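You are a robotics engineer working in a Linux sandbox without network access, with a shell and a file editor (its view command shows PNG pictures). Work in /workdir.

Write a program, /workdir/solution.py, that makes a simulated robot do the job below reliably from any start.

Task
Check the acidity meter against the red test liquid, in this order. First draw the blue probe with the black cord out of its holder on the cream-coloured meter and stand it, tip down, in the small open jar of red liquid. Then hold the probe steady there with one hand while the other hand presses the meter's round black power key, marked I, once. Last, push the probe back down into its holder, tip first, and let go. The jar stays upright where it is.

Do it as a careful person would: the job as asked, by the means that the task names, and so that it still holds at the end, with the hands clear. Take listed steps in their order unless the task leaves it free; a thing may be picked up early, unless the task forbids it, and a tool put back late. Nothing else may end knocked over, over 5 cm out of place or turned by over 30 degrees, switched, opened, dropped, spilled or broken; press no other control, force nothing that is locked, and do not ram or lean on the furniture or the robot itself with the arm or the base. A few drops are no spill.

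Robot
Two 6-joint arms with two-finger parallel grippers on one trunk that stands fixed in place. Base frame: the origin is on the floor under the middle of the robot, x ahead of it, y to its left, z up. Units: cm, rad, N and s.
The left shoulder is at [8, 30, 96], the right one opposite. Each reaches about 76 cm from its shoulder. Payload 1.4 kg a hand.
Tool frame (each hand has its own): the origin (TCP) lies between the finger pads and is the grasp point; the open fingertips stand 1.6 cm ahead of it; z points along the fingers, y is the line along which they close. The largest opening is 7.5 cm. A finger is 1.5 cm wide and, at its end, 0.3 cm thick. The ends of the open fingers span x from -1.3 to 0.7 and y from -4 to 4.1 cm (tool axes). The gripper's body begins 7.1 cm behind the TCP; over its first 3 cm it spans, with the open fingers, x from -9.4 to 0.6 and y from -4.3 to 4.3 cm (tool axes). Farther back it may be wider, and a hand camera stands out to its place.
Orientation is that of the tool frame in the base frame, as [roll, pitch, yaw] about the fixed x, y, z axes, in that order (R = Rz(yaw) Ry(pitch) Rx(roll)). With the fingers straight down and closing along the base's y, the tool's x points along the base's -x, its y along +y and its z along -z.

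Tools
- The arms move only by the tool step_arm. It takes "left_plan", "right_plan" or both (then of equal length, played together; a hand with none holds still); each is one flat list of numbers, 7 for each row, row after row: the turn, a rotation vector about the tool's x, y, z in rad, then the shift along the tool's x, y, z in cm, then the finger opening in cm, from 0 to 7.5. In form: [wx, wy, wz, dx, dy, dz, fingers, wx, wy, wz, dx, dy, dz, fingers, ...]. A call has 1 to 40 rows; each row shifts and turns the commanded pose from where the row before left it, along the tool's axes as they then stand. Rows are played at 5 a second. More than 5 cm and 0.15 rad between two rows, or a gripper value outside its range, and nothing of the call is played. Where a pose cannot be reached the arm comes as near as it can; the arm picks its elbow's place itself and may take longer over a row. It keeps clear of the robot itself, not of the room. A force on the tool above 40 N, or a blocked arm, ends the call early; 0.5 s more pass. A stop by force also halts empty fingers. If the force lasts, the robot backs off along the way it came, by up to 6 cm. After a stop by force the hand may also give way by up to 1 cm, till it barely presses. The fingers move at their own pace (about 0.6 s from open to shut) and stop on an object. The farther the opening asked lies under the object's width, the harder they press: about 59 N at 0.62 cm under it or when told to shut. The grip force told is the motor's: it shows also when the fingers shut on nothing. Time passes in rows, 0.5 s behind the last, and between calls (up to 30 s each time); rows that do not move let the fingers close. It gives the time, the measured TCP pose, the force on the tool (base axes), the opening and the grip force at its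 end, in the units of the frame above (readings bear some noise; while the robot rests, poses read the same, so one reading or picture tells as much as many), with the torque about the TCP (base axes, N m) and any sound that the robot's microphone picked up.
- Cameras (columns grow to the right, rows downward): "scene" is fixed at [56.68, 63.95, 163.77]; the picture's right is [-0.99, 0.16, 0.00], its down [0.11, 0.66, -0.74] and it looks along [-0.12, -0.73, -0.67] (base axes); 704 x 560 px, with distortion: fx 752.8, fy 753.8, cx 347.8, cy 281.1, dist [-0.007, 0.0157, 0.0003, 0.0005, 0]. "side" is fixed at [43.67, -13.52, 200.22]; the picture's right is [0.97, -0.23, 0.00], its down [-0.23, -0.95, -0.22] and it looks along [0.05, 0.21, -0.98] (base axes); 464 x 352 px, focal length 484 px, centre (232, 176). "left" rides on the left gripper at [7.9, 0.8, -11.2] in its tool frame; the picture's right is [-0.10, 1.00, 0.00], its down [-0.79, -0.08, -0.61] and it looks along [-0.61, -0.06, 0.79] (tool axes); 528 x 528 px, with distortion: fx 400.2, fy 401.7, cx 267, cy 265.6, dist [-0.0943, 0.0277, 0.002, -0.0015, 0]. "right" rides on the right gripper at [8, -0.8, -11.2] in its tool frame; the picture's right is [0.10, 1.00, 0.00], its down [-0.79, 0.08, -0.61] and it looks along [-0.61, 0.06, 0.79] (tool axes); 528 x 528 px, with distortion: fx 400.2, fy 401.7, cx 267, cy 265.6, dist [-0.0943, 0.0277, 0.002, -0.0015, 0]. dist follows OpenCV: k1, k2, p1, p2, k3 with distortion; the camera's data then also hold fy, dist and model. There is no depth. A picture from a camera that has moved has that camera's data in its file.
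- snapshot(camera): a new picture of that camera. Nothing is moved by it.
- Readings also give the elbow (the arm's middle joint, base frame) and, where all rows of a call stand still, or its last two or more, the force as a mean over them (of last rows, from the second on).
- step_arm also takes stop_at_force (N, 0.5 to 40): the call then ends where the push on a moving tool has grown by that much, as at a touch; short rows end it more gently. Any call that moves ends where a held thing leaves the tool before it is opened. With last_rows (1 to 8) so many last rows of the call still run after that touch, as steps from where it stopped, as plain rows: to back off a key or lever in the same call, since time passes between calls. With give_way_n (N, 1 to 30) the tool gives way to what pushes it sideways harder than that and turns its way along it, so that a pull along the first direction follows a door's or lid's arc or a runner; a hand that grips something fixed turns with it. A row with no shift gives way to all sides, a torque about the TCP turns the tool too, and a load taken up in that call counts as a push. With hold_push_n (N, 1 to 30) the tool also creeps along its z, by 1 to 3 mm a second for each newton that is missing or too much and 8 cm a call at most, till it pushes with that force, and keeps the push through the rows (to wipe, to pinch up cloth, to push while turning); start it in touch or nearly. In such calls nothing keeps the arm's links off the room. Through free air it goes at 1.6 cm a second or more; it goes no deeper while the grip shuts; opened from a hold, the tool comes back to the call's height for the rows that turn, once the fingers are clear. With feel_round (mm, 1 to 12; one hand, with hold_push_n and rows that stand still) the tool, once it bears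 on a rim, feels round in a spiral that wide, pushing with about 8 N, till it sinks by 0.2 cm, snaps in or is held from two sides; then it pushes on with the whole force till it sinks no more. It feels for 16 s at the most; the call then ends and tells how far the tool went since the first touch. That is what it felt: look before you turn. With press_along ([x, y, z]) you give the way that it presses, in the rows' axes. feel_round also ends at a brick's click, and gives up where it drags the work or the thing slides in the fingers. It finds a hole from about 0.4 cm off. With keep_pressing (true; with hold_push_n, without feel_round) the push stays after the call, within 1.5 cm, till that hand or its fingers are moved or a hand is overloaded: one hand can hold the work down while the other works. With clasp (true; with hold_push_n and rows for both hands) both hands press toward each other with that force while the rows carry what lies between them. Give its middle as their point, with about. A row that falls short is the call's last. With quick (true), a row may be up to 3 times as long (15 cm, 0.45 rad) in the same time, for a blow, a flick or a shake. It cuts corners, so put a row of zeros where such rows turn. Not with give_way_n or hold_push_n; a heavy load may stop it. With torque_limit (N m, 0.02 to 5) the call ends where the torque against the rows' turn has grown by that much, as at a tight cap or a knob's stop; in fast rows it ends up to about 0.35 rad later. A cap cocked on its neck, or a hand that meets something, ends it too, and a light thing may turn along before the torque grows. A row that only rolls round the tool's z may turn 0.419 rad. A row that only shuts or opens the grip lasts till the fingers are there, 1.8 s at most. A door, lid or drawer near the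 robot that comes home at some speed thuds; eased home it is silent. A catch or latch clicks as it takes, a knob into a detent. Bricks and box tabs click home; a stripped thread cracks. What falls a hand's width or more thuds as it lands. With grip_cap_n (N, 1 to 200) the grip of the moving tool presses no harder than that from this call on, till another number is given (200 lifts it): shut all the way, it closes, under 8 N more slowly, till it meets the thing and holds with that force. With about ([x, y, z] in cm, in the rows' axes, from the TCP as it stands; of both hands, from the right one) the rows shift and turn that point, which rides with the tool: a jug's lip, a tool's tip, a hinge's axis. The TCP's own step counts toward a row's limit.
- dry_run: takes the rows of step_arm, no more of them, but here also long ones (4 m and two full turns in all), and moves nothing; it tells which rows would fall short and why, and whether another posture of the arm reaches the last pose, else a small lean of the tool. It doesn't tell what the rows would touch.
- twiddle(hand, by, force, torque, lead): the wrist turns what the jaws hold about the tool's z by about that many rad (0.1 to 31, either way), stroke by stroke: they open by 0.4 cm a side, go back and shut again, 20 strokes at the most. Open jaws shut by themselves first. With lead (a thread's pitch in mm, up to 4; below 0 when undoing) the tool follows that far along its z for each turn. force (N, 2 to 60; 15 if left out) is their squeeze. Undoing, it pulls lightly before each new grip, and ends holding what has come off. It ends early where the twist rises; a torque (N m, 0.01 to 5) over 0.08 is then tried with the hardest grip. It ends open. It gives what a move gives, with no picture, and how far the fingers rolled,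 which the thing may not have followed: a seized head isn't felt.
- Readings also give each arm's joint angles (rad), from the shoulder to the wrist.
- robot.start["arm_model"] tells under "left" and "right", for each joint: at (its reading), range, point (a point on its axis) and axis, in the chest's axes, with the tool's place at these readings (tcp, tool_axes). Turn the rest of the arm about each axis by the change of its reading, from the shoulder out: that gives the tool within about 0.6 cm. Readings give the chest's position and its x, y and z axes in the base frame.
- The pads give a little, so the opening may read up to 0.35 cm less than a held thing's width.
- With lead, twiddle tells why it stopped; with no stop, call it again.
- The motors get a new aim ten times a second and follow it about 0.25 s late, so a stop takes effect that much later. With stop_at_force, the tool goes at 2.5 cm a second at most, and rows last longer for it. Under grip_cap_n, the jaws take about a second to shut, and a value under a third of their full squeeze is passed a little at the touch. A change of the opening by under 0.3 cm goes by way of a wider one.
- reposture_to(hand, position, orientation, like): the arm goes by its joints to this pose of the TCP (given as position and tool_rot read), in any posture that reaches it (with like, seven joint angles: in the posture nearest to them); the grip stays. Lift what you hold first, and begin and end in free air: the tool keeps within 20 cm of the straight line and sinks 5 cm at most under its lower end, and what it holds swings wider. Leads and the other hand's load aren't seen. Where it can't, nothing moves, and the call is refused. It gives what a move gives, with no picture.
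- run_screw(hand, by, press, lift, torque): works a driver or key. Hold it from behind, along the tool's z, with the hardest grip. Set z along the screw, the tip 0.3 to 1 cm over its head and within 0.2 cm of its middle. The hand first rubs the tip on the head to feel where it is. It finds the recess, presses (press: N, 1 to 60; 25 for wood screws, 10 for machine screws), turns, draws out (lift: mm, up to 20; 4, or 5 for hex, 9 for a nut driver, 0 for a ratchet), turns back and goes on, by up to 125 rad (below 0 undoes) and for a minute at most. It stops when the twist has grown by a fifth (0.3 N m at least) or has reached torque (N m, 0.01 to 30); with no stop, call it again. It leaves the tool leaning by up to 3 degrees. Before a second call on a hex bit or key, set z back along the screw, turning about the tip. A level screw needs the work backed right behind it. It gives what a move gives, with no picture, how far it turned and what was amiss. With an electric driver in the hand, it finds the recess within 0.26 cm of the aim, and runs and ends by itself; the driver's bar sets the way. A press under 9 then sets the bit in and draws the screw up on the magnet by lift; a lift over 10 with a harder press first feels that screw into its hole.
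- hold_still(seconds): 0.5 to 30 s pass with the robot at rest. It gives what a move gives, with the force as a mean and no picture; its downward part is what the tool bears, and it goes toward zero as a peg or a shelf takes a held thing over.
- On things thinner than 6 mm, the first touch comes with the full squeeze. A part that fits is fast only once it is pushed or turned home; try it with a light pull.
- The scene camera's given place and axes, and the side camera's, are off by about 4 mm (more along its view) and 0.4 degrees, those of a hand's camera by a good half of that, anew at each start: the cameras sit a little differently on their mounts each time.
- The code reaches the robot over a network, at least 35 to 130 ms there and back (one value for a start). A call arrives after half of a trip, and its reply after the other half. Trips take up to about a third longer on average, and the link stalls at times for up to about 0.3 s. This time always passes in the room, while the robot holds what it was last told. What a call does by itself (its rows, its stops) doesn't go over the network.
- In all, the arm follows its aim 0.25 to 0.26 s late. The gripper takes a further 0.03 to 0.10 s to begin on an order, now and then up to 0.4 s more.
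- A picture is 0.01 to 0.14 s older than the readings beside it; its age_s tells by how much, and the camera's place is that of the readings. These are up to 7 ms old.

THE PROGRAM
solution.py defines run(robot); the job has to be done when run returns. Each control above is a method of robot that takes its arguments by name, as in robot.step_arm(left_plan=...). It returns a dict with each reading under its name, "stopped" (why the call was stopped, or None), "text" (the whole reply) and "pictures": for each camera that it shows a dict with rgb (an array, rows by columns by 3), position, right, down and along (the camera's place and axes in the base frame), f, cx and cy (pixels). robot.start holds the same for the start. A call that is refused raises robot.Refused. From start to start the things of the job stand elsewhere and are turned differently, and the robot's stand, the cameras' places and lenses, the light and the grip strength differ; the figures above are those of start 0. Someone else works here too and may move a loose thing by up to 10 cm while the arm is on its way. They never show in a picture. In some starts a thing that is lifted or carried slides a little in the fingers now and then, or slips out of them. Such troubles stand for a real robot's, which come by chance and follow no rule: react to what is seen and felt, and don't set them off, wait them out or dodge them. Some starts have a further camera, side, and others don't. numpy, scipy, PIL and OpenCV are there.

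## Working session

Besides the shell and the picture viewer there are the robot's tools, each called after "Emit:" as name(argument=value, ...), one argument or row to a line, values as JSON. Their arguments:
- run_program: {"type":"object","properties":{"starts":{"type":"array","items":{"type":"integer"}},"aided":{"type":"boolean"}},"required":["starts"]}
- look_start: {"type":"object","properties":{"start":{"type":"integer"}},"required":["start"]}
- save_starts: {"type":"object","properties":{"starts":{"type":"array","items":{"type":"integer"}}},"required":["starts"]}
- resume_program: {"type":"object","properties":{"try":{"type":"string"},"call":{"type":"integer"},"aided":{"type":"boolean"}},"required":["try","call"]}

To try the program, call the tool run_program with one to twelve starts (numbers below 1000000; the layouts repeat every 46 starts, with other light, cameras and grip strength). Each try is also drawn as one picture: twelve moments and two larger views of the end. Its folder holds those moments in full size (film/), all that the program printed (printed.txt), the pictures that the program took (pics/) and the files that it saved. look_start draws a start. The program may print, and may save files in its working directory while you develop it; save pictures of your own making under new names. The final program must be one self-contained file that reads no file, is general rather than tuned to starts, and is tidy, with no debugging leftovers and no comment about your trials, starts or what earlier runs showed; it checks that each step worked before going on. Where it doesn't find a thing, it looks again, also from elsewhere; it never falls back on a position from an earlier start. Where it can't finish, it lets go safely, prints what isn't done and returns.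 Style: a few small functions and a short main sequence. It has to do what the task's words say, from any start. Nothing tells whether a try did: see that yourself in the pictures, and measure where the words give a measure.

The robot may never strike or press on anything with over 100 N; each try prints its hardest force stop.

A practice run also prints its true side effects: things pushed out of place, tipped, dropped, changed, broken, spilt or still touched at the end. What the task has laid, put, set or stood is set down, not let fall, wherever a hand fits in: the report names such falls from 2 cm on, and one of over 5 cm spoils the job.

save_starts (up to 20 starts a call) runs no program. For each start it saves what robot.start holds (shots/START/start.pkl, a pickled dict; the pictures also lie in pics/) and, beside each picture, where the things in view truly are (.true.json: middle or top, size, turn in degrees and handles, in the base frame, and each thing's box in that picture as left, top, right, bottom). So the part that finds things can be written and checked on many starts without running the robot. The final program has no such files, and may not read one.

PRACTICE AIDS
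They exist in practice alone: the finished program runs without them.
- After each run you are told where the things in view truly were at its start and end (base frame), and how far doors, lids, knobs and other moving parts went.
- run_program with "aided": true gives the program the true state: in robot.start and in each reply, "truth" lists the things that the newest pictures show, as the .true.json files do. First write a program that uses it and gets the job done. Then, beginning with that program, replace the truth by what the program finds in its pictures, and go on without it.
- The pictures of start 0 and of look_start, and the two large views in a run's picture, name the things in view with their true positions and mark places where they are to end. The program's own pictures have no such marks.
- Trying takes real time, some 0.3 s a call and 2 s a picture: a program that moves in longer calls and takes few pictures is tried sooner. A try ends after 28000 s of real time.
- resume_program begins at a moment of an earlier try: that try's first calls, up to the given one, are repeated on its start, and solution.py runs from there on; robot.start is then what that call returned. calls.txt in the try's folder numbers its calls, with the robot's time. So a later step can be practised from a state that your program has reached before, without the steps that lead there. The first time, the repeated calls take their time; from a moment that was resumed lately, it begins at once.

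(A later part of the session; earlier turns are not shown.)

View /workdir/m.png

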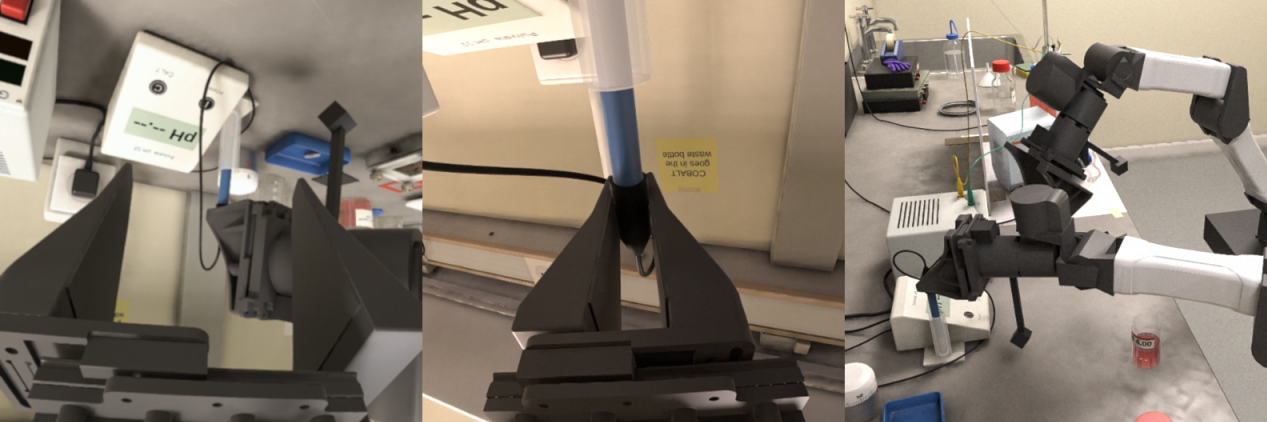

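```bash
cd /workdir; wc -l src/*.py; cat src/a_head.py src/b_vision.py
```

```text
   79 src/a_head.py
  198 src/b_vision.py
  178 src/c_arm.py
  172 src/d_cell.py
  380 src/e_job.py
   76 src/z_debug.py
 1083 total
"""Check the acidity meter: probe into the red liquid, power key, probe back into its holder.

Lengths are in cm and poses are 4x4 matrices in the base frame. The meter's frame has its origin
on the bench under the holder, x towards the meter's back and z up. The probe's frame has its
origin at the tip and z towards the cord.
"""
from contextlib import suppress

import cv2
import numpy as np
from scipy.optimize import least_squares
from scipy.spatial.distance import cdist
from scipy.spatial.transform import Rotation

X, Y, Z = np.eye(3)
BENCH = 90.0
RANDOM = np.random.default_rng(0)


class Trouble(Exception):
    """A step did not work."""


# ---------------------------------------------------------------- geometry

def unit(v):
    return v / np.maximum(np.linalg.norm(v, axis=-1, keepdims=True), 1e-9)


def frame(place=(0, 0, 0), axes=np.eye(3)):
    place = np.asarray(place, float)
    pose = np.zeros(np.broadcast_shapes(place.shape[:-1], axes.shape[:-2]) + (4, 4))
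    pose[..., :3, :3], pose[..., :3, 3], pose[..., 3, 3] = axes, place, 1
    return pose


def turn(vector):
    return frame(axes=Rotation.from_rotvec(vector).as_matrix())


def about(axis, angle):
    """Rotation about a coordinate axis, for any array of angles."""
    k, angle = np.cross(np.eye(3), axis), np.asarray(angle)[..., None, None]
    return frame(axes=np.eye(3) + np.sin(angle) * k + (1 - np.cos(angle)) * (k @ k))


def nudge(x, pivot=(0, 0, 0)):
    """Shift x[:3] and rotation vector x[3:6] about a pivot."""
    return frame(x[..., :3] + pivot) @ turn(x[..., 3:6]) @ frame(np.negative(pivot))


def offset(pose, goal):
    """The nudge that takes a pose to a goal."""
    step = np.linalg.inv(pose) @ goal
    return np.r_[step[:3, 3], Rotation.from_matrix(step[:3, :3]).as_rotvec()]


def apply(pose, points):
    points = np.asarray(points, float)
    moved = points @ np.swapaxes(pose[..., :3, :3], -1, -2)
    return moved + (pose[..., :3, 3] if points.ndim == 1 else pose[..., None, :3, 3])


def ring(radius, count=24):
    angle = np.arange(count) * 2 * np.pi / count
    return radius * (np.outer(np.cos(angle), X) + np.outer(np.sin(angle), Y))


def search(cost, spread, count=600, rounds=7):
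    """The offset within +-spread of least cost, found by sampling ever closer to the best ones."""
    tries = RANDOM.uniform(-1, 1, (count, len(spread)))
    tries[0] = 0
    for k in range(rounds):
        costs = np.concatenate([cost(part * spread) for part in np.array_split(tries, len(tries) // 500 + 1)])
        best = tries[np.argsort(costs)[:15]]
        fresh = np.repeat(best, 20, axis=0) + RANDOM.normal(size=(300, len(spread))) * 0.25 * 0.6 ** k
        tries = np.vstack([best, np.clip(fresh, -1, 1)])
    return best[0] * spread


# ---------------------------------------------------------------- shapes of the things

FACE = frame((-4.03, -5.1, 3.45)) @ about(Y, -0.376)  # on the power key, z out of the sloped face
CASE = np.array([(x, y, z) for y in (-2.14, -13.09)
                 for x, z in ((-6.91, 0.7), (-6.91, 2.15), (4.96, 6.84), (6.79, 6.84), (6.79, 0.7))])
DISPLAY = apply(FACE, [(x, y, 0.03) for x in (2.96, 6.53) for y in (1.48, -6.48)])
KEYS = [apply(FACE, ring(0.8, 14) + y * Y) for y in (0, -5)]
LIQUID = np.vstack([ring(1.9) + z * Z for z in (0.3, 3.8)])
DISC = np.vstack([ring(2.6) + z * Z for z in (0.0, 1.4)])
FINGER = np.array([[(-3.2, 3.82, -1.7), (-1.25, 3.71, 0.6), (-0.2, 3.79, 1.7)],
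                   [(0.75, 3.88, 1.7), (0.75, 4.31, -0.9), (0.75, 4.64, -2.0)]])  # edges of an open finger
SHAFT, COLLAR, GRIP = 0.565, 11.0, 12.3  # radius, and heights of the black cap's edge and middle
HOLDER_FLOOR, HOLDER_RIM, JAR_FLOOR, JAR_RIM = 0.95, 8.1, 0.4, 7.5


def border(line, eye, inside, sign=1):
    """Points along a line of a body's silhouette, with outward normals (inward if sign is -1)."""
    edges = []
    for a, b in zip(line, line[1:]):
        normal, count = unit(np.cross(b - a, a - eye)), int(np.linalg.norm(b - a) / 0.7) + 1
        normal *= sign * np.sign(normal @ (a - inside))
        edges += [(a + (b - a) * (k + 0.5) / count, normal) for k in range(count)]
    return edges


def outline(corners, eye, sign=1):
    middle = corners.mean(0)
    along = unit(middle - eye)
    across = unit(np.cross(Z, along))
    flat = (corners - eye) @ np.c_[across, np.cross(along, across)] / ((corners - eye) @ along)[:, None]
    hull = cv2.convexHull(flat.astype('f4') * 1000, returnPoints=False).ravel()
    return border(corners[np.r_[hull, hull[0]]], eye, middle, sign)


def finger_edges(eye):
    return sum((border(line, eye, finger.mean((0, 1)), -1)
                for finger in (FINGER, FINGER * (1, -1, 1)) for line in finger), [])


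def meter_edges(eye):
    return outline(CASE, eye) + sum((outline(part, eye, -1) for part in [DISPLAY] + KEYS), [])


def probe_edges(eye):
    side = unit(np.cross(Z, eye))
    front, down = np.cross(side, Z), unit(np.cross(side, eye - SHAFT * Z))
    edges = [(h * Z + s * SHAFT * side, s * side) for h in np.linspace(0.9, 10.6, 20) for s in (-1, 1)]
    for angle in np.linspace(-0.7, 0.7, 4):
        normal = np.cos(angle) * down + np.sin(angle) * side
        edges.append((SHAFT * (Z + normal), normal))
        edges.append((COLLAR * Z + 0.65 * (np.cos(angle) * front + 0.6 * np.sin(angle) * side), Z))
    return edges


# A shape: its edges as seen from a place, the tone to find it by, its edges' breadth, the tone to fit it by.
METER = (meter_edges, 'light', 0.35, 'light')
PROBE = (probe_edges, 'blue', 0.4, 'tint')
FINGERS = (finger_edges, 'light', 0.15, 'light')
JAR = (lambda eye: outline(LIQUID, eye), 'red', 0.55, 'red')
LID = (lambda eye: outline(DISC, eye), 'red', 0.55, 'red')
SURE = 0.62  # share of the meter's edges that must agree
DOUBT, TWITCHES = np.array([1.4, 1.4, 1.4, 0.15, 0.15, 0.15]), 1e-3 * np.eye(7, 6, -1)


# ---------------------------------------------------------------- seeing

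class View:
    """A picture and its camera, whose pose may misplace things by about `doubt` cm."""

    def __init__(self, picture, doubt):
        r, g, b = cv2.split(cv2.GaussianBlur(picture['rgb'].astype('f4'), (0, 0), 0.7))
        self.tones = dict(light=(r + g + b) / 3, blue=np.clip(2 * b - 2.5 * r, 0, None),
                          tint=np.maximum(b - r + 25, r - g - 10),
                          red=150 * np.log((r + 25) * (np.minimum(b, g) + 25) / (g + 25) ** 2).clip(0, None))
        axes = np.column_stack([picture[k] for k in ('right', 'down', 'along')])
        self.pose = frame(picture['position'], Rotation.from_matrix(axes).as_matrix())
        self.focal = np.array([picture['f'], picture.get('fy', picture['f'])], 'f4')
        self.centre = np.array([picture['cx'], picture['cy']], 'f4')
        self.dist = [float(k) for k in picture.get('dist', [0] * 5)[:4]]
        self.doubt = doubt

    def project(self, pose, points):
        x, y, z = np.moveaxis(apply(np.linalg.inv(self.pose) @ pose, points), -1, 0)
        x, y = (np.clip(v / np.maximum(z, 0.01), -1.5, 1.5) for v in (x, y))
        k1, k2, p1, p2 = self.dist
        r = x * x + y * y
        gain = 1 + r * (k1 + k2 * r) + 2 * (p1 * y + p2 * x)
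        return self.centre + self.focal * np.stack([x * gain + p2 * r, y * gain + p1 * r], -1)

    def step(self, tone, inner, outer):
        """How much the tone falls from the inner to the outer pixels; zero outside the picture."""
        a, b = (cv2.remap(self.tones[tone], pixels.astype('f4'), None, cv2.INTER_LINEAR, borderValue=np.nan)
                for pixels in (inner, outer))
        return np.nan_to_num(a - b)

    def edges(self, shape, pose):
        eye = apply(np.linalg.inv(pose), self.pose[:3, 3])
        points, normals = map(np.array, zip(*shape[0](eye)))
        return points, normals, self.focal[0] / np.linalg.norm(points - eye, axis=1).mean()

    def misses(self, shape, poses, reach):
        """For the edge points that show within `reach` cm of the first pose: by how many pixels each pose
        misses them. Also how many points were sought."""
        points, normals, scale = self.edges(shape, poses[0])
        pixels = self.project(poses, points)
        across = unit(self.project(poses[0], points + 0.1 * normals) - pixels[0])[:, None]
        width = max(2.5, reach * scale)
        offsets = np.arange(-width, width + 0.1, 0.25)
        line = pixels[0, :, None] + offsets[:, None] * across
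        fall = self.step(shape[3], line - 0.7 * across, line + 0.7 * across)
        best = (fall * np.exp(-(offsets / width / 2) ** 2)).argmax(1)
        peak = fall[np.arange(len(best)), best]
        weight = np.maximum(fall - 0.6 * peak[:, None], 0) * (abs(offsets - offsets[best, None]) < 1.6)
        misses = ((pixels - pixels[0]) * across[:, 0]).sum(-1) - weight @ offsets / (weight.sum(1) + 1e-9)
        return misses[:, (peak > 4) & (abs(offsets[best]) < width - 0.3)], len(points)


def contrast(views, shape, pose, pivot=(0, 0, 0)):
    """Scores offsets from a pose by how well the shape's edges part the tones of the pictures."""
    models = [view.edges(shape, pose)[:2] for view in views]

    def score(x):
        poses = pose @ nudge(x, pivot)
        return np.mean([np.tanh(view.step(shape[1], view.project(poses, p - shape[2] * n),
                                          view.project(poses, p + shape[2] * n)) / 15).mean(1)
                        for view, (p, n) in zip(views, models)], axis=0)
    return score


def locate(views, shape, pose, spread, pivot=(0, 0, 0), count=3000):
    """Fit a shape within +-spread of a pose; gives the fit and each view's share of agreeing edges."""
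    spread, score = np.array(spread) + 1e-6, contrast(views, shape, pose, pivot)
    # The unknowns are the shape's offset and each view's own error, all in units of their spreads.
    scales = np.concatenate([spread] + [view.doubt * DOUBT * (len(views) > 1) for view in views])
    x = np.r_[search(lambda x: -score(x), spread, count) / spread, np.zeros(6 * len(views))]
    picks = [np.kron(np.r_[1, own], np.eye(6)) * scales for own in np.eye(len(views))]
    for reach in (0.6, 0.4, 0.3, 0.3):
        found = [view.misses(shape, pose @ nudge(pick @ x + TWITCHES, pivot), reach) for view, pick in zip(views, picks)]
        slopes = np.vstack([(m[1:] - m[0]).T / TWITCHES.max() @ pick for (m, _), pick in zip(found, picks)])
        level = np.concatenate([m[0] for m, _ in found]) - slopes @ x
        for _ in range(3):
            weighted = slopes.T / (1 + ((level + slopes @ x) / 0.8) ** 2)
            x = np.linalg.solve(weighted @ slopes + 2 * np.eye(len(x)), -weighted @ level)
    return pose @ nudge(x[:6] * spread, pivot), np.array([(abs(m[0]) < 1.2).sum() / total for m, total in found])


def register(view, meter, shift, angle):
    """Correct a view's camera pose so that it shows the meter where it is; tells whether that worked."""
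    eye = apply(np.linalg.inv(meter), view.pose[:3, 3])
    seen, (share,) = locate([view], METER, meter, [shift] * 3 + [angle] * 3, eye, int(6000 * shift))
    if share > SURE:
        view.pose, view.doubt = meter @ np.linalg.inv(seen) @ view.pose, 0.05
    return share > SURE


def find_jar(views, near, reach):
    """The pose of the jar of red liquid, within reach of a place. Flat red lids are set aside."""
    for _ in range(4):
        jar, shares = locate(views, JAR, near, [reach, reach, 0, 0, 0, 0], count=int(12 * reach ** 2))
        lid, _ = locate(views, LID, jar, [3, 3, 0, 0, 0, 0], count=300)
        as_jar, as_lid = (contrast(views, *fit)(np.zeros((1, 6)))[0] for fit in ((JAR, jar), (LID, lid)))
        if as_jar > as_lid:
            if shares.max() > 0.4 and (shares.sum() > 0.7 or np.linalg.norm(jar - near) < 0.6):
                return jar
            break
        for view in views:
            cv2.fillConvexPoly(view.tones['red'], cv2.convexHull(view.project(lid, 1.2 * DISC).astype('i4')), 0)
    raise Trouble('the jar is not to be seen')



def find_meter(views):
    """The meter's pose. It is sought by its own shape and by the blue probe in its holder."""
    fits = []
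    for view in views:
        rough = locate([view], PROBE, frame((70, 0, BENCH + HOLDER_FLOOR)), [20, 35, 0, 0, 0, 0], count=20000)[0]
        fits.append(locate([view], METER, rough @ frame(-HOLDER_FLOOR * Z), [2, 2, 0, 0, 0, 1.0]))
        fits.append(locate([view], METER, frame((70, 0, BENCH)), [20, 35, 0, 0, 0, 0.8], -7 * Y, 40000))
    meter, (share,) = max(fits, key=lambda fit: fit[1][0])
    if share < 0.5:
        raise Trouble('the meter is not to be seen')
    return meter


def see_probe(views, guess, spread, pivot):
    """The probe's pose near a guess, from at least two pictures."""
    pose, shares = locate(views, PROBE, guess, spread, pivot * Z, 6000)
    if np.sort(shares)[-2] < 0.15 or shares.max() < 0.25:
        raise Trouble('the probe is not to be seen')
    return pose


def strokes(view, meter):
    """How many dark strokes a line across the meter's display meets. Writing has five, the cord or a finger one."""
    grid = np.stack(np.meshgrid(np.linspace(3.9, 5.6, 16), np.linspace(-6.1, 1.1, 110), 0), -1)[:, :, 0]
    light = cv2.remap(view.tones['light'], view.project(meter @ FACE, grid).astype('f4'), None, cv2.INTER_LINEAR)
    return np.diff(light < 0.7 * np.percentile(light, 75), axis=0).sum(0).mean() / 2
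```

```bash
cd /workdir; cat src/c_arm.py src/d_cell.py
```

```text
# ---------------------------------------------------------------- one arm

LOWEST = np.array([-2.5, -1.53, 0.34, -1.53, -1.53, -2.05])
HIGHEST = np.array([2.5, 2.05, 3.05, 1.53, 1.53, 2.05])
FRICTION = np.radians([0.15, 0.55, 0.45, 0.4, 0.22, 0.15])  # by this the joints trail their command
UPPER, FORE, CRANK = 26.4, np.hypot(6, 24.5), np.arctan2(6, 24.5)
WIDE, AJAR = 7.5, 4.5

# Balls (x, y, z, radius) that stand for a finger, the hand's body and the forearm.
FINGER_BALLS = np.array([(0.2, 0.2, 1, 0.8), (-0.7, 0.3, -0.7, 1.5), (-1.6, 0.5, -3, 2.3),
                         (-1.8, 0.3, -5.8, 2.6), (-6.5, 0.3, -5.8, 2.9)])
HAND_BALLS = np.array([(x, y, -7.5, 2.8) for x in (-2, -7) for y in (-2, 2)]
                      + [(-4.4, 0, z, 3.4) for z in (-11.5, -15, -18)] + [(-10.5, 0, -16.6, 4)]
                      + [(x, 0, -11.8, 1.3) for x in (1, 3.2, 5.3)])
FOREARM_BALLS = np.array([(0, 0, 0, 5), (-6, 0, 6, 4), (-6, 0, 12, 3.5), (-6, 0, 18, 3.5), (-6, 0, 24.5, 4.5)])
PROBE_BALLS = np.array([(0, 0, z, 0.6) for z in (0.6, 3, 6, 9)] + [(0, 0, z, 1.3) for z in (11.5, 14, 17)])


def pitched(pitch):
    """A hand that points along x and down by pitch, its camera below it."""
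    return about(Y, np.pi / 2 + pitch)


def place_balls(pose, balls):
    centres = apply(pose, balls[:, :3])
    return np.concatenate([centres, np.broadcast_to(balls[:, 3:], centres.shape[:-1] + (1,))], -1)


class Arm:
    """Kinematics, calibration and motion of one arm. Joint angles are as the motors read them."""

    def __init__(self, robot, name, side):
        self.robot, self.name, self.side = robot, name, side
        self.base = np.array([6, 30 * side, 96.0])
        self.bias, self.sightings = np.zeros(9), []  # errors of the six joints and of the base
        self.opening, self.held = WIDE, None  # held: the probe's pose in the tool frame
        self.read(robot.start)
        self.sent, self.aim = self.reading, self.q
        self.mount = self.given_mount = np.linalg.inv(self.reading) @ View(robot.start['pictures'][name], 0).pose
        self.home = self.joints(frame((24, 40 * side, 115)) @ about(Z, 0.3 * side) @ pitched(1.0))[0]

    def read(self, reply):
        axes = Rotation.from_euler('xyz', reply[self.name + '_tool_rot']).as_matrix()
        self.gap = reply[self.name + '_opening']
        self.note(frame(reply[self.name + '_position'], axes))

    def note(self, reading):
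        self.reading, self.q = reading, self.joints(reading, np.zeros(9))[0]

    def links(self, q=None, bias=None):
        """Poses of the forearm and the tool."""
        bias = self.bias if bias is None else bias
        a = np.moveaxis((self.q if q is None else q) + bias[:6], -1, 0)
        forearm = (frame(self.base + bias[6:]) @ about(Z, a[0]) @ frame(2 * X) @ about(Y, a[1])
                   @ frame(UPPER * Z) @ about(Y, a[2]))
        return forearm, (forearm @ frame((-6, 0, 24.5)) @ about(Y, a[3]) @ frame(7.4 * Z)
                         @ about(X, a[4]) @ about(Z, a[5]) @ frame((4.4, 0, 16.63)))

    def tool(self, q=None, bias=None):
        return self.links(q, bias)[1]

    def joints(self, tool, bias=None):
        """Joint angles for tool poses, and the reach to spare in cm (negative where out of reach)."""
        bias = self.bias if bias is None else bias
        x, y, z = np.moveaxis(apply(tool, (-4.4, 0, -16.63)) - self.base - bias[6:], -1, 0)
        swing = np.arctan2(y, x)
        m = about(Z, -swing) @ tool
        slope = (np.arctan2(m[..., 0, 2], m[..., 2, 2]) + 1.5) % (2 * np.pi) - 1.5
        r, z = np.hypot(x, y) - 2 - 7.4 * np.sin(slope), z - 7.4 * np.cos(slope)
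        bend = np.arccos(np.clip((r * r + z * z - UPPER ** 2 - FORE ** 2) / (2 * UPPER * FORE), -1, 1))
        bend = np.maximum(bend, LOWEST[2] + bias[2] - CRANK)
        lift = np.arctan2(r, z) - np.arctan2(FORE * np.sin(bend), UPPER + FORE * np.cos(bend))
        q = np.stack([swing, lift, bend + CRANK, slope - lift - bend - CRANK, -np.arcsin(m[..., 1, 2].clip(-1, 1)),
                      np.arctan2(m[..., 1, 0], m[..., 1, 1])], -1) - bias[:6]
        free = np.minimum(np.delete(q - LOWEST, 2, -1).min(-1), (HIGHEST - q).min(-1))
        return q, np.minimum(UPPER + FORE - 0.1 - np.hypot(r, z), 15 * free)

    def heading(self, place):
        return np.arctan2(*(place - self.base)[1::-1])

    def above(self, tool, by):
        """Joint angles for a tool pose that is raised by the shoulder alone, which needs no further reach."""
        return self.joints(tool)[0] - np.eye(6)[1] * by / np.linalg.norm(tool[:3, 3] - self.base)

    def probe(self):
        return self.tool() @ self.held

    def balls(self, q=None, laden=False):
        forearm, tool = self.links(q)
        finger = FINGER_BALLS + (0, self.opening / 2 if self.held is None else 0.75, 0, 0)
        hand = [finger, finger * (1, -1, 1, 1), HAND_BALLS]
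        if laden and self.held is not None:
            hand.append(place_balls(self.held, PROBE_BALLS[:4]))
        hand.append([(8, 0.8 * self.side, -11.7, 1.75)])
        return np.concatenate([place_balls(forearm, FOREARM_BALLS), place_balls(tool, np.vstack(hand))], -2)

    def calibrate(self, camera, marks):
        """Refit the arm's errors, given where its camera truly is now, as judged by these marks."""
        self.sightings.append((self.q, apply(np.linalg.inv(camera), marks), marks))
        q, seen, marks = map(np.array, zip(*self.sightings))
        weights = np.r_[np.full(len(q) - 1, 1.5), 5.0][:, None, None]

        def misses(bias):
            errors = weights * (apply(self.tool(q, bias) @ self.mount, seen) - marks)
            return np.r_[errors.ravel(), bias[:6] / 0.04, bias[6:] / (0.8, 0.8, 0.4)]
        self.bias = least_squares(misses, self.bias).x

    def send(self, aims, rest=2, **options):
        """Command joint angles row by row; gives the reply's text."""
        rows = []
        for aim in np.clip(np.reshape(aims, (-1, 6)), LOWEST - 0.02, HIGHEST):
            whole = offset(self.sent, self.tool(aim, np.zeros(9)))
            parts = int(max(np.linalg.norm(whole[:3]) / 4.8, np.linalg.norm(whole[3:]) / 0.14)) + 1
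            for pose in self.tool(np.linspace(self.aim, aim, parts + 1)[1:], np.zeros(9)):
                step, self.sent = offset(self.sent, pose), pose
                rows.append(np.r_[step[3:], step[:3], self.opening])
            self.aim = aim
        rows += [np.r_[np.zeros(6), self.opening]] * rest
        for k in range(0, len(rows), 40):
            reply = self.robot.step_arm(**{self.name + '_plan': np.ravel(rows[k:k + 40]).tolist()}, **options)
            self.read(reply)
            if reply['stopped'] or 'out of reach' in reply['text']:
                self.sent, self.aim = self.reading, self.q
                raise Trouble(f"the {self.name} arm was stopped: {reply['stopped'] or 'out of reach'}")
        return reply['text']

    def follow(self, path, pace):
        """Go smoothly through joint angles at about pace cm a row, commanding ahead by the friction."""
        path = np.vstack([self.q, path])
        moved = np.linalg.norm(np.diff(self.tool(path)[:, :3, 3], axis=0), axis=1)
        way = np.r_[0, np.cumsum(np.maximum(moved, 35 * np.linalg.norm(np.diff(path, axis=0), axis=1)) + 1e-6)]
        times = (1 - np.cos(np.linspace(0, np.pi, int(1.6 * way[-1] / pace) + 3))) / 2 * way[-1]
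        path = np.column_stack([np.interp(times, way, joint) for joint in path.T])
        lag, aims = self.aim - self.q, []
        for q, step in zip(path[1:], np.diff(path, axis=0)):
            lag = lag + (np.sign(step) * FRICTION - lag) * np.minimum(1, 2 * abs(step) / FRICTION)
            aims.append(q + lag)
        self.send(aims)

    def glide(self, goal, pace=1.2):
        """Go straight to a tool pose."""
        here = self.tool()
        self.follow(self.joints(here @ nudge(np.outer(np.linspace(0, 1, 9)[1:], offset(here, goal))))[0], pace)

    def steer(self, joints, measure, change, rows=1):
        """Shift the command of some joints, so that a measure of the tool's pose changes by so much."""
        values, step = measure(self.tool(self.q + TWITCHES)), np.zeros(6)
        step[joints] = np.linalg.solve((values[1:] - values[0])[joints].T / TWITCHES.max(), change)
        return self.send(self.aim + np.outer(np.arange(1, rows + 1) / rows, step))

    def centre(self, point, goal, within=0.1):
        """Bring a point that hangs below the wrist over a goal. The wrist does it, as it sticks least."""
        for _ in range(10):
            miss = (goal - apply(self.tool(), point))[:2]
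            if np.hypot(*miss) > within:
                self.steer([3, 4], lambda tool: apply(tool, point)[:, :2], 0.7 * miss, int(np.hypot(*miss) / 0.5) + 2)

    def lower(self, by):
        """Command the tool down by the shoulder alone: near the bench that leaves its place as it is."""
        self.steer([1], lambda tool: tool[:, 2:3, 3], [-by], int(abs(by) / 0.4) + 2)

    def level(self, point, height, within=0.35, falling=False):
        """Bring a point of the tool to a height, or as far down as it will go. A command goes unanswered
        while friction takes it up, unless the tool was falling already; beyond that the tool is borne."""
        miss, unanswered, still = apply(self.tool(), point)[2] - height, 1.6 * falling, not falling
        for _ in range(16):
            if abs(miss) < within or unanswered > 2.9:
                return
            step = np.sign(miss) * max(abs(np.clip(0.7 * miss, -3, 0.7)), 0.5 if still else 0.2)
            self.lower(step)
            fell = miss + height - apply(self.tool(), point)[2]
            unanswered = 0 if step < 0 else 1.6 if fell > 0.6 * step else unanswered + step - fell
            miss, still = miss - fell, abs(fell) < 0.1

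    def fingers(self, opening):
        self.opening = opening
        self.send([], rest=6, grip_cap_n=35)

# ---------------------------------------------------------------- the work cell

# Boxes (least and greatest corner, in the meter's frame) that the arms keep out of: the bench, the meter
# and its holder, and room for what stands to the right, to the left and behind.
KEEP_OUT = np.array([[(-41, -150, -50), (90, 150, 0)], [(-1, -1, 0), (1, 1, HOLDER_RIM)],
                     [(-7, -13, 0), (7, -2, 3.3)], [(-2.5, -13, 0), (7, -2, 5.2)], [(1.5, -13, 0), (7, -2, 7)],
                     [(-11, -90, 0), (90, -18.5, 11)], [(-10, -90, 0), (90, -25, 20)],
                     [(-22, -90, 0), (90, -38, 30)], [(-35, -90, 0), (90, -50, 36)],
                     [(-11, 9, 0), (90, 90, 6)], [(-27, 38, 0), (90, 90, 10)], [(9, -90, 0), (90, 90, 25)]])


class Cell:
    """What is known of the bench, and moves of the arms that keep clear of it."""

    def __init__(self, robot):
        self.robot, self.left, self.right = robot, Arm(robot, 'left', 1), Arm(robot, 'right', -1)
        self.meter = self.jar = self.probe = None  # probe: its pose while no hand holds it
        self.carrier = self.style = None  # the hand that reaches the holder, and its grip on the probe
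        self.jar_seen, self.was_on = False, None
        self.fixed = {name: None for name in ('scene', 'side') if name in robot.start['pictures']}

    def other(self, arm):
        return self.right if arm is self.left else self.left

    def clearance(self, arm, q, travelling):
        """The gap round each ball of an arm. The probe counts only while the arm travels."""
        balls, near = arm.balls(q, travelling), [self.other(arm).balls(laden=True) + (0, 0, 0, 0.7)]
        if travelling and self.probe is not None:
            near.append(place_balls(self.probe, PROBE_BALLS))
        near, centres = np.vstack(near), balls[..., :3].reshape(-1, 3)
        local, gaps = apply(np.linalg.inv(self.meter), centres), (cdist(centres, near[:, :3]) - near[:, 3]).min(1)
        for low, high in KEEP_OUT:
            gaps = np.minimum(gaps, np.linalg.norm(local - local.clip(low, high), axis=1))
        if self.jar is not None:  # the jar tips easily and is given 1 cm more
            x, y, z = (centres - self.jar[:3, 3]).T
            gaps = np.minimum(gaps, np.hypot((np.hypot(x, y) - 2.3).clip(0), (z - JAR_RIM).clip(0)) - 1)
        return gaps.reshape(balls.shape[:-1]) - balls[..., 3]

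    def choose(self, arm, poses, spread, wish=lambda x: 0, travelling=False):
        """The offsets x within +-spread whose tool poses(x) are best reached and clear, and their cost."""
        def rate(x):
            q, spare = arm.joints(poses(x))
            gaps = self.clearance(arm, q, travelling)
            tight = (np.maximum(0, 3.5 + 1.5 * travelling - gaps) ** 2).sum(-1) + 8 * np.maximum(0, 1.5 - spare) ** 2
            barred = np.maximum(0, np.maximum(0.4 - gaps.min(-1), -0.4 * spare)).max(-1)
            return tight.max(-1) + 300 * barred + 2 * ((x / spread) ** 2).sum(-1) + wish(x), barred
        spread = np.array(spread) + 1e-6
        x = search(lambda x: rate(x)[0], spread, 400, 5)
        cost, barred = rate(x[None])
        if barred[0] > 0.2:
            raise Trouble(f'the {arm.name} arm has no room there')
        return poses(x[None])[0], x, cost[0]

    def travel(self, arm, goal):
        """Go to joint angles by a curve that keeps clear of everything."""
        t = np.linspace(0, 1, 21)[1:, None]
        bulges = np.hstack([t * (1 - t) ** 2, t ** 2 * (1 - t)]) * 6.75

        def path(x):
            return np.clip(arm.q + t * (goal - arm.q) + bulges @ x.reshape(-1, 2, 6), LOWEST, HIGHEST)

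        def cost(x):
            gaps = self.clearance(arm, path(x), True)
            return (np.maximum(0, 4 - gaps) ** 3).sum((1, 2)) + 60 * (x ** 2).sum(1)
        x = np.zeros((1, 12))
        if cost(x)[0] > 5:
            x = search(cost, np.array([0.3, 0.5, 0.5, 0.5, 0.3, 0.2] * 2), 200, 5)[None]
        gaps = self.clearance(arm, np.vstack([arm.q, path(x)[0]]), True).min(-1)
        if gaps.min() < min(0.3, gaps[0] - 0.2, gaps[-1] - 0.2):
            raise Trouble(f'the {arm.name} arm finds no free way')
        arm.follow(path(x)[0], 4 if arm.held is None else 2.5)

    def go(self, arm, tool):
        self.travel(arm, arm.joints(tool)[0])

    def rest(self, arm):
        if abs(arm.q - arm.home).max() > 0.1:
            self.travel(arm, arm.home)

    def watch(self, arm, points, aside=0.0):
        """Bring a hand's camera to where it sees the points; `aside` asks for another direction."""
        if arm.opening != WIDE:
            arm.fingers(WIDE)
        middle, far = points.mean(0), self.other(arm).balls()

        def poses(x):
            eye = (frame(middle) @ about(Z, arm.heading(middle) + x[:, 0]) @ about(Y, 0.45 + x[:, 1])
                   @ frame(np.outer(-28 - x[:, 2], X)))
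            return (eye @ about(Z, x[:, 3]) @ pitched(0.35 + x[:, 4]) @ frame(-arm.mount[:3, 3]))[:, None]

        def unseen(x):
            tool = poses(x)[:, 0]
            into = np.linalg.inv(tool @ arm.mount)
            rays, own = apply(into, points), arm.balls(arm.joints(tool)[0])[:, :-4]
            balls = np.concatenate([own, np.broadcast_to(far, (len(x),) + far.shape)], 1)
            centres = apply(into, balls[..., :3])
            along = np.einsum('npi,nbi->npb', unit(rays), centres).clip(0, np.linalg.norm(rays, axis=2)[..., None])
            miss = np.linalg.norm(along[..., None] * unit(rays)[:, :, None] - centres[:, None], axis=3)
            hidden = (balls[:, None, :, 3] + 0.3 - miss).max(2).clip(0, 1)
            outside = ((abs(rays[..., :2]).max(2) / rays[..., 2].clip(1) - 0.56) * 8).clip(0, 3)
            return 40 * (hidden + outside).mean(1) + 15 * (x[:, 0] - aside) ** 2 * bool(aside)
        self.go(arm, self.choose(arm, poses, [1.0, 0.4, 12, 0.4, 0.3], unseen, travelling=True)[0][0])

    def glance(self, arm):
        """A picture from a hand."""
        view = View(self.robot.snapshot(camera=arm.name)['pictures'][arm.name], 0.2)
        arm.note(view.pose @ np.linalg.inv(arm.given_mount))
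        view.pose = arm.tool() @ arm.mount
        return view

    def hand_view(self, arm):
        """A picture from a hand, by which the arm is calibrated where it shows the meter."""
        view, first = self.glance(arm), not arm.sightings
        if first:
            tool, (share,) = locate([view], FINGERS, arm.tool(), [0.8, 0.8, 0.8, 0, 0, 0])
            if share > 0.6:
                arm.mount = np.linalg.inv(tool) @ view.pose
        if self.meter is not None and register(view, self.meter, *((2.5, 0.11) if first else (0.6, 0.025))):
            arm.calibrate(view.pose, apply(self.meter, CASE))
        return view

    def fixed_views(self):
        views = []
        for name, known in self.fixed.items():
            view = View(self.robot.snapshot(camera=name)['pictures'][name], 0.7)
            if known is not None:
                view.pose, view.doubt = known, 0.07
            views.append(view)
        return views

    def follow_meter(self, views):
        """Keep the meter's place up to date, and correct new fixed cameras by it."""
        sure = [view for view in views if view.doubt < 0.1]
        for shift, angle in ((0.5, 0.03), (12, 0.5)) if sure else ():
            meter, shares = locate(sure, METER, self.meter, [shift, shift, 0, 0, 0, angle], -7 * Y, int(1500 * shift))
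            if shares.max() > SURE:
                if self.probe is not None and np.hypot(*(self.probe - self.meter)[:2, 3]) < 1:
                    self.probe = meter @ np.linalg.inv(self.meter) @ self.probe
                self.meter = meter
                break
        for name, view in zip(self.fixed, views):
            if self.fixed[name] is None and register(view, self.meter, 1.2, 0.016):
                self.fixed[name] = view.pose

    def look(self, *arms):
        """New pictures from these hands and the fixed cameras; the places of meter and jar are kept up to date."""
        views = self.fixed_views()
        if self.meter is not None:
            self.follow_meter(views)
        views = [self.hand_view(arm) for arm in arms] + views
        if self.jar is not None:
            self.jar_seen = False
            with suppress(Trouble):
                self.jar, self.jar_seen = find_jar(views, self.jar, 12), True
        return views

    def seek(self, find):
        """Find a thing with the fixed cameras or, failing that, with the hands' cameras from several places."""
        for arm, swing in ((self.left, 0), (self.right, 0.8), (self.left, 0.8), (self.right, 1.2), (self.left, 1.2)):
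            if swing:
                arm.follow([arm.home - np.eye(6)[0] * swing * arm.side], 4)
            views = self.look(arm) if swing else self.look()
            if swing:
                arm.follow([arm.home], 4)
            try:
                return find(views)
            except Trouble as trouble:
                failure = trouble
        raise failure
```

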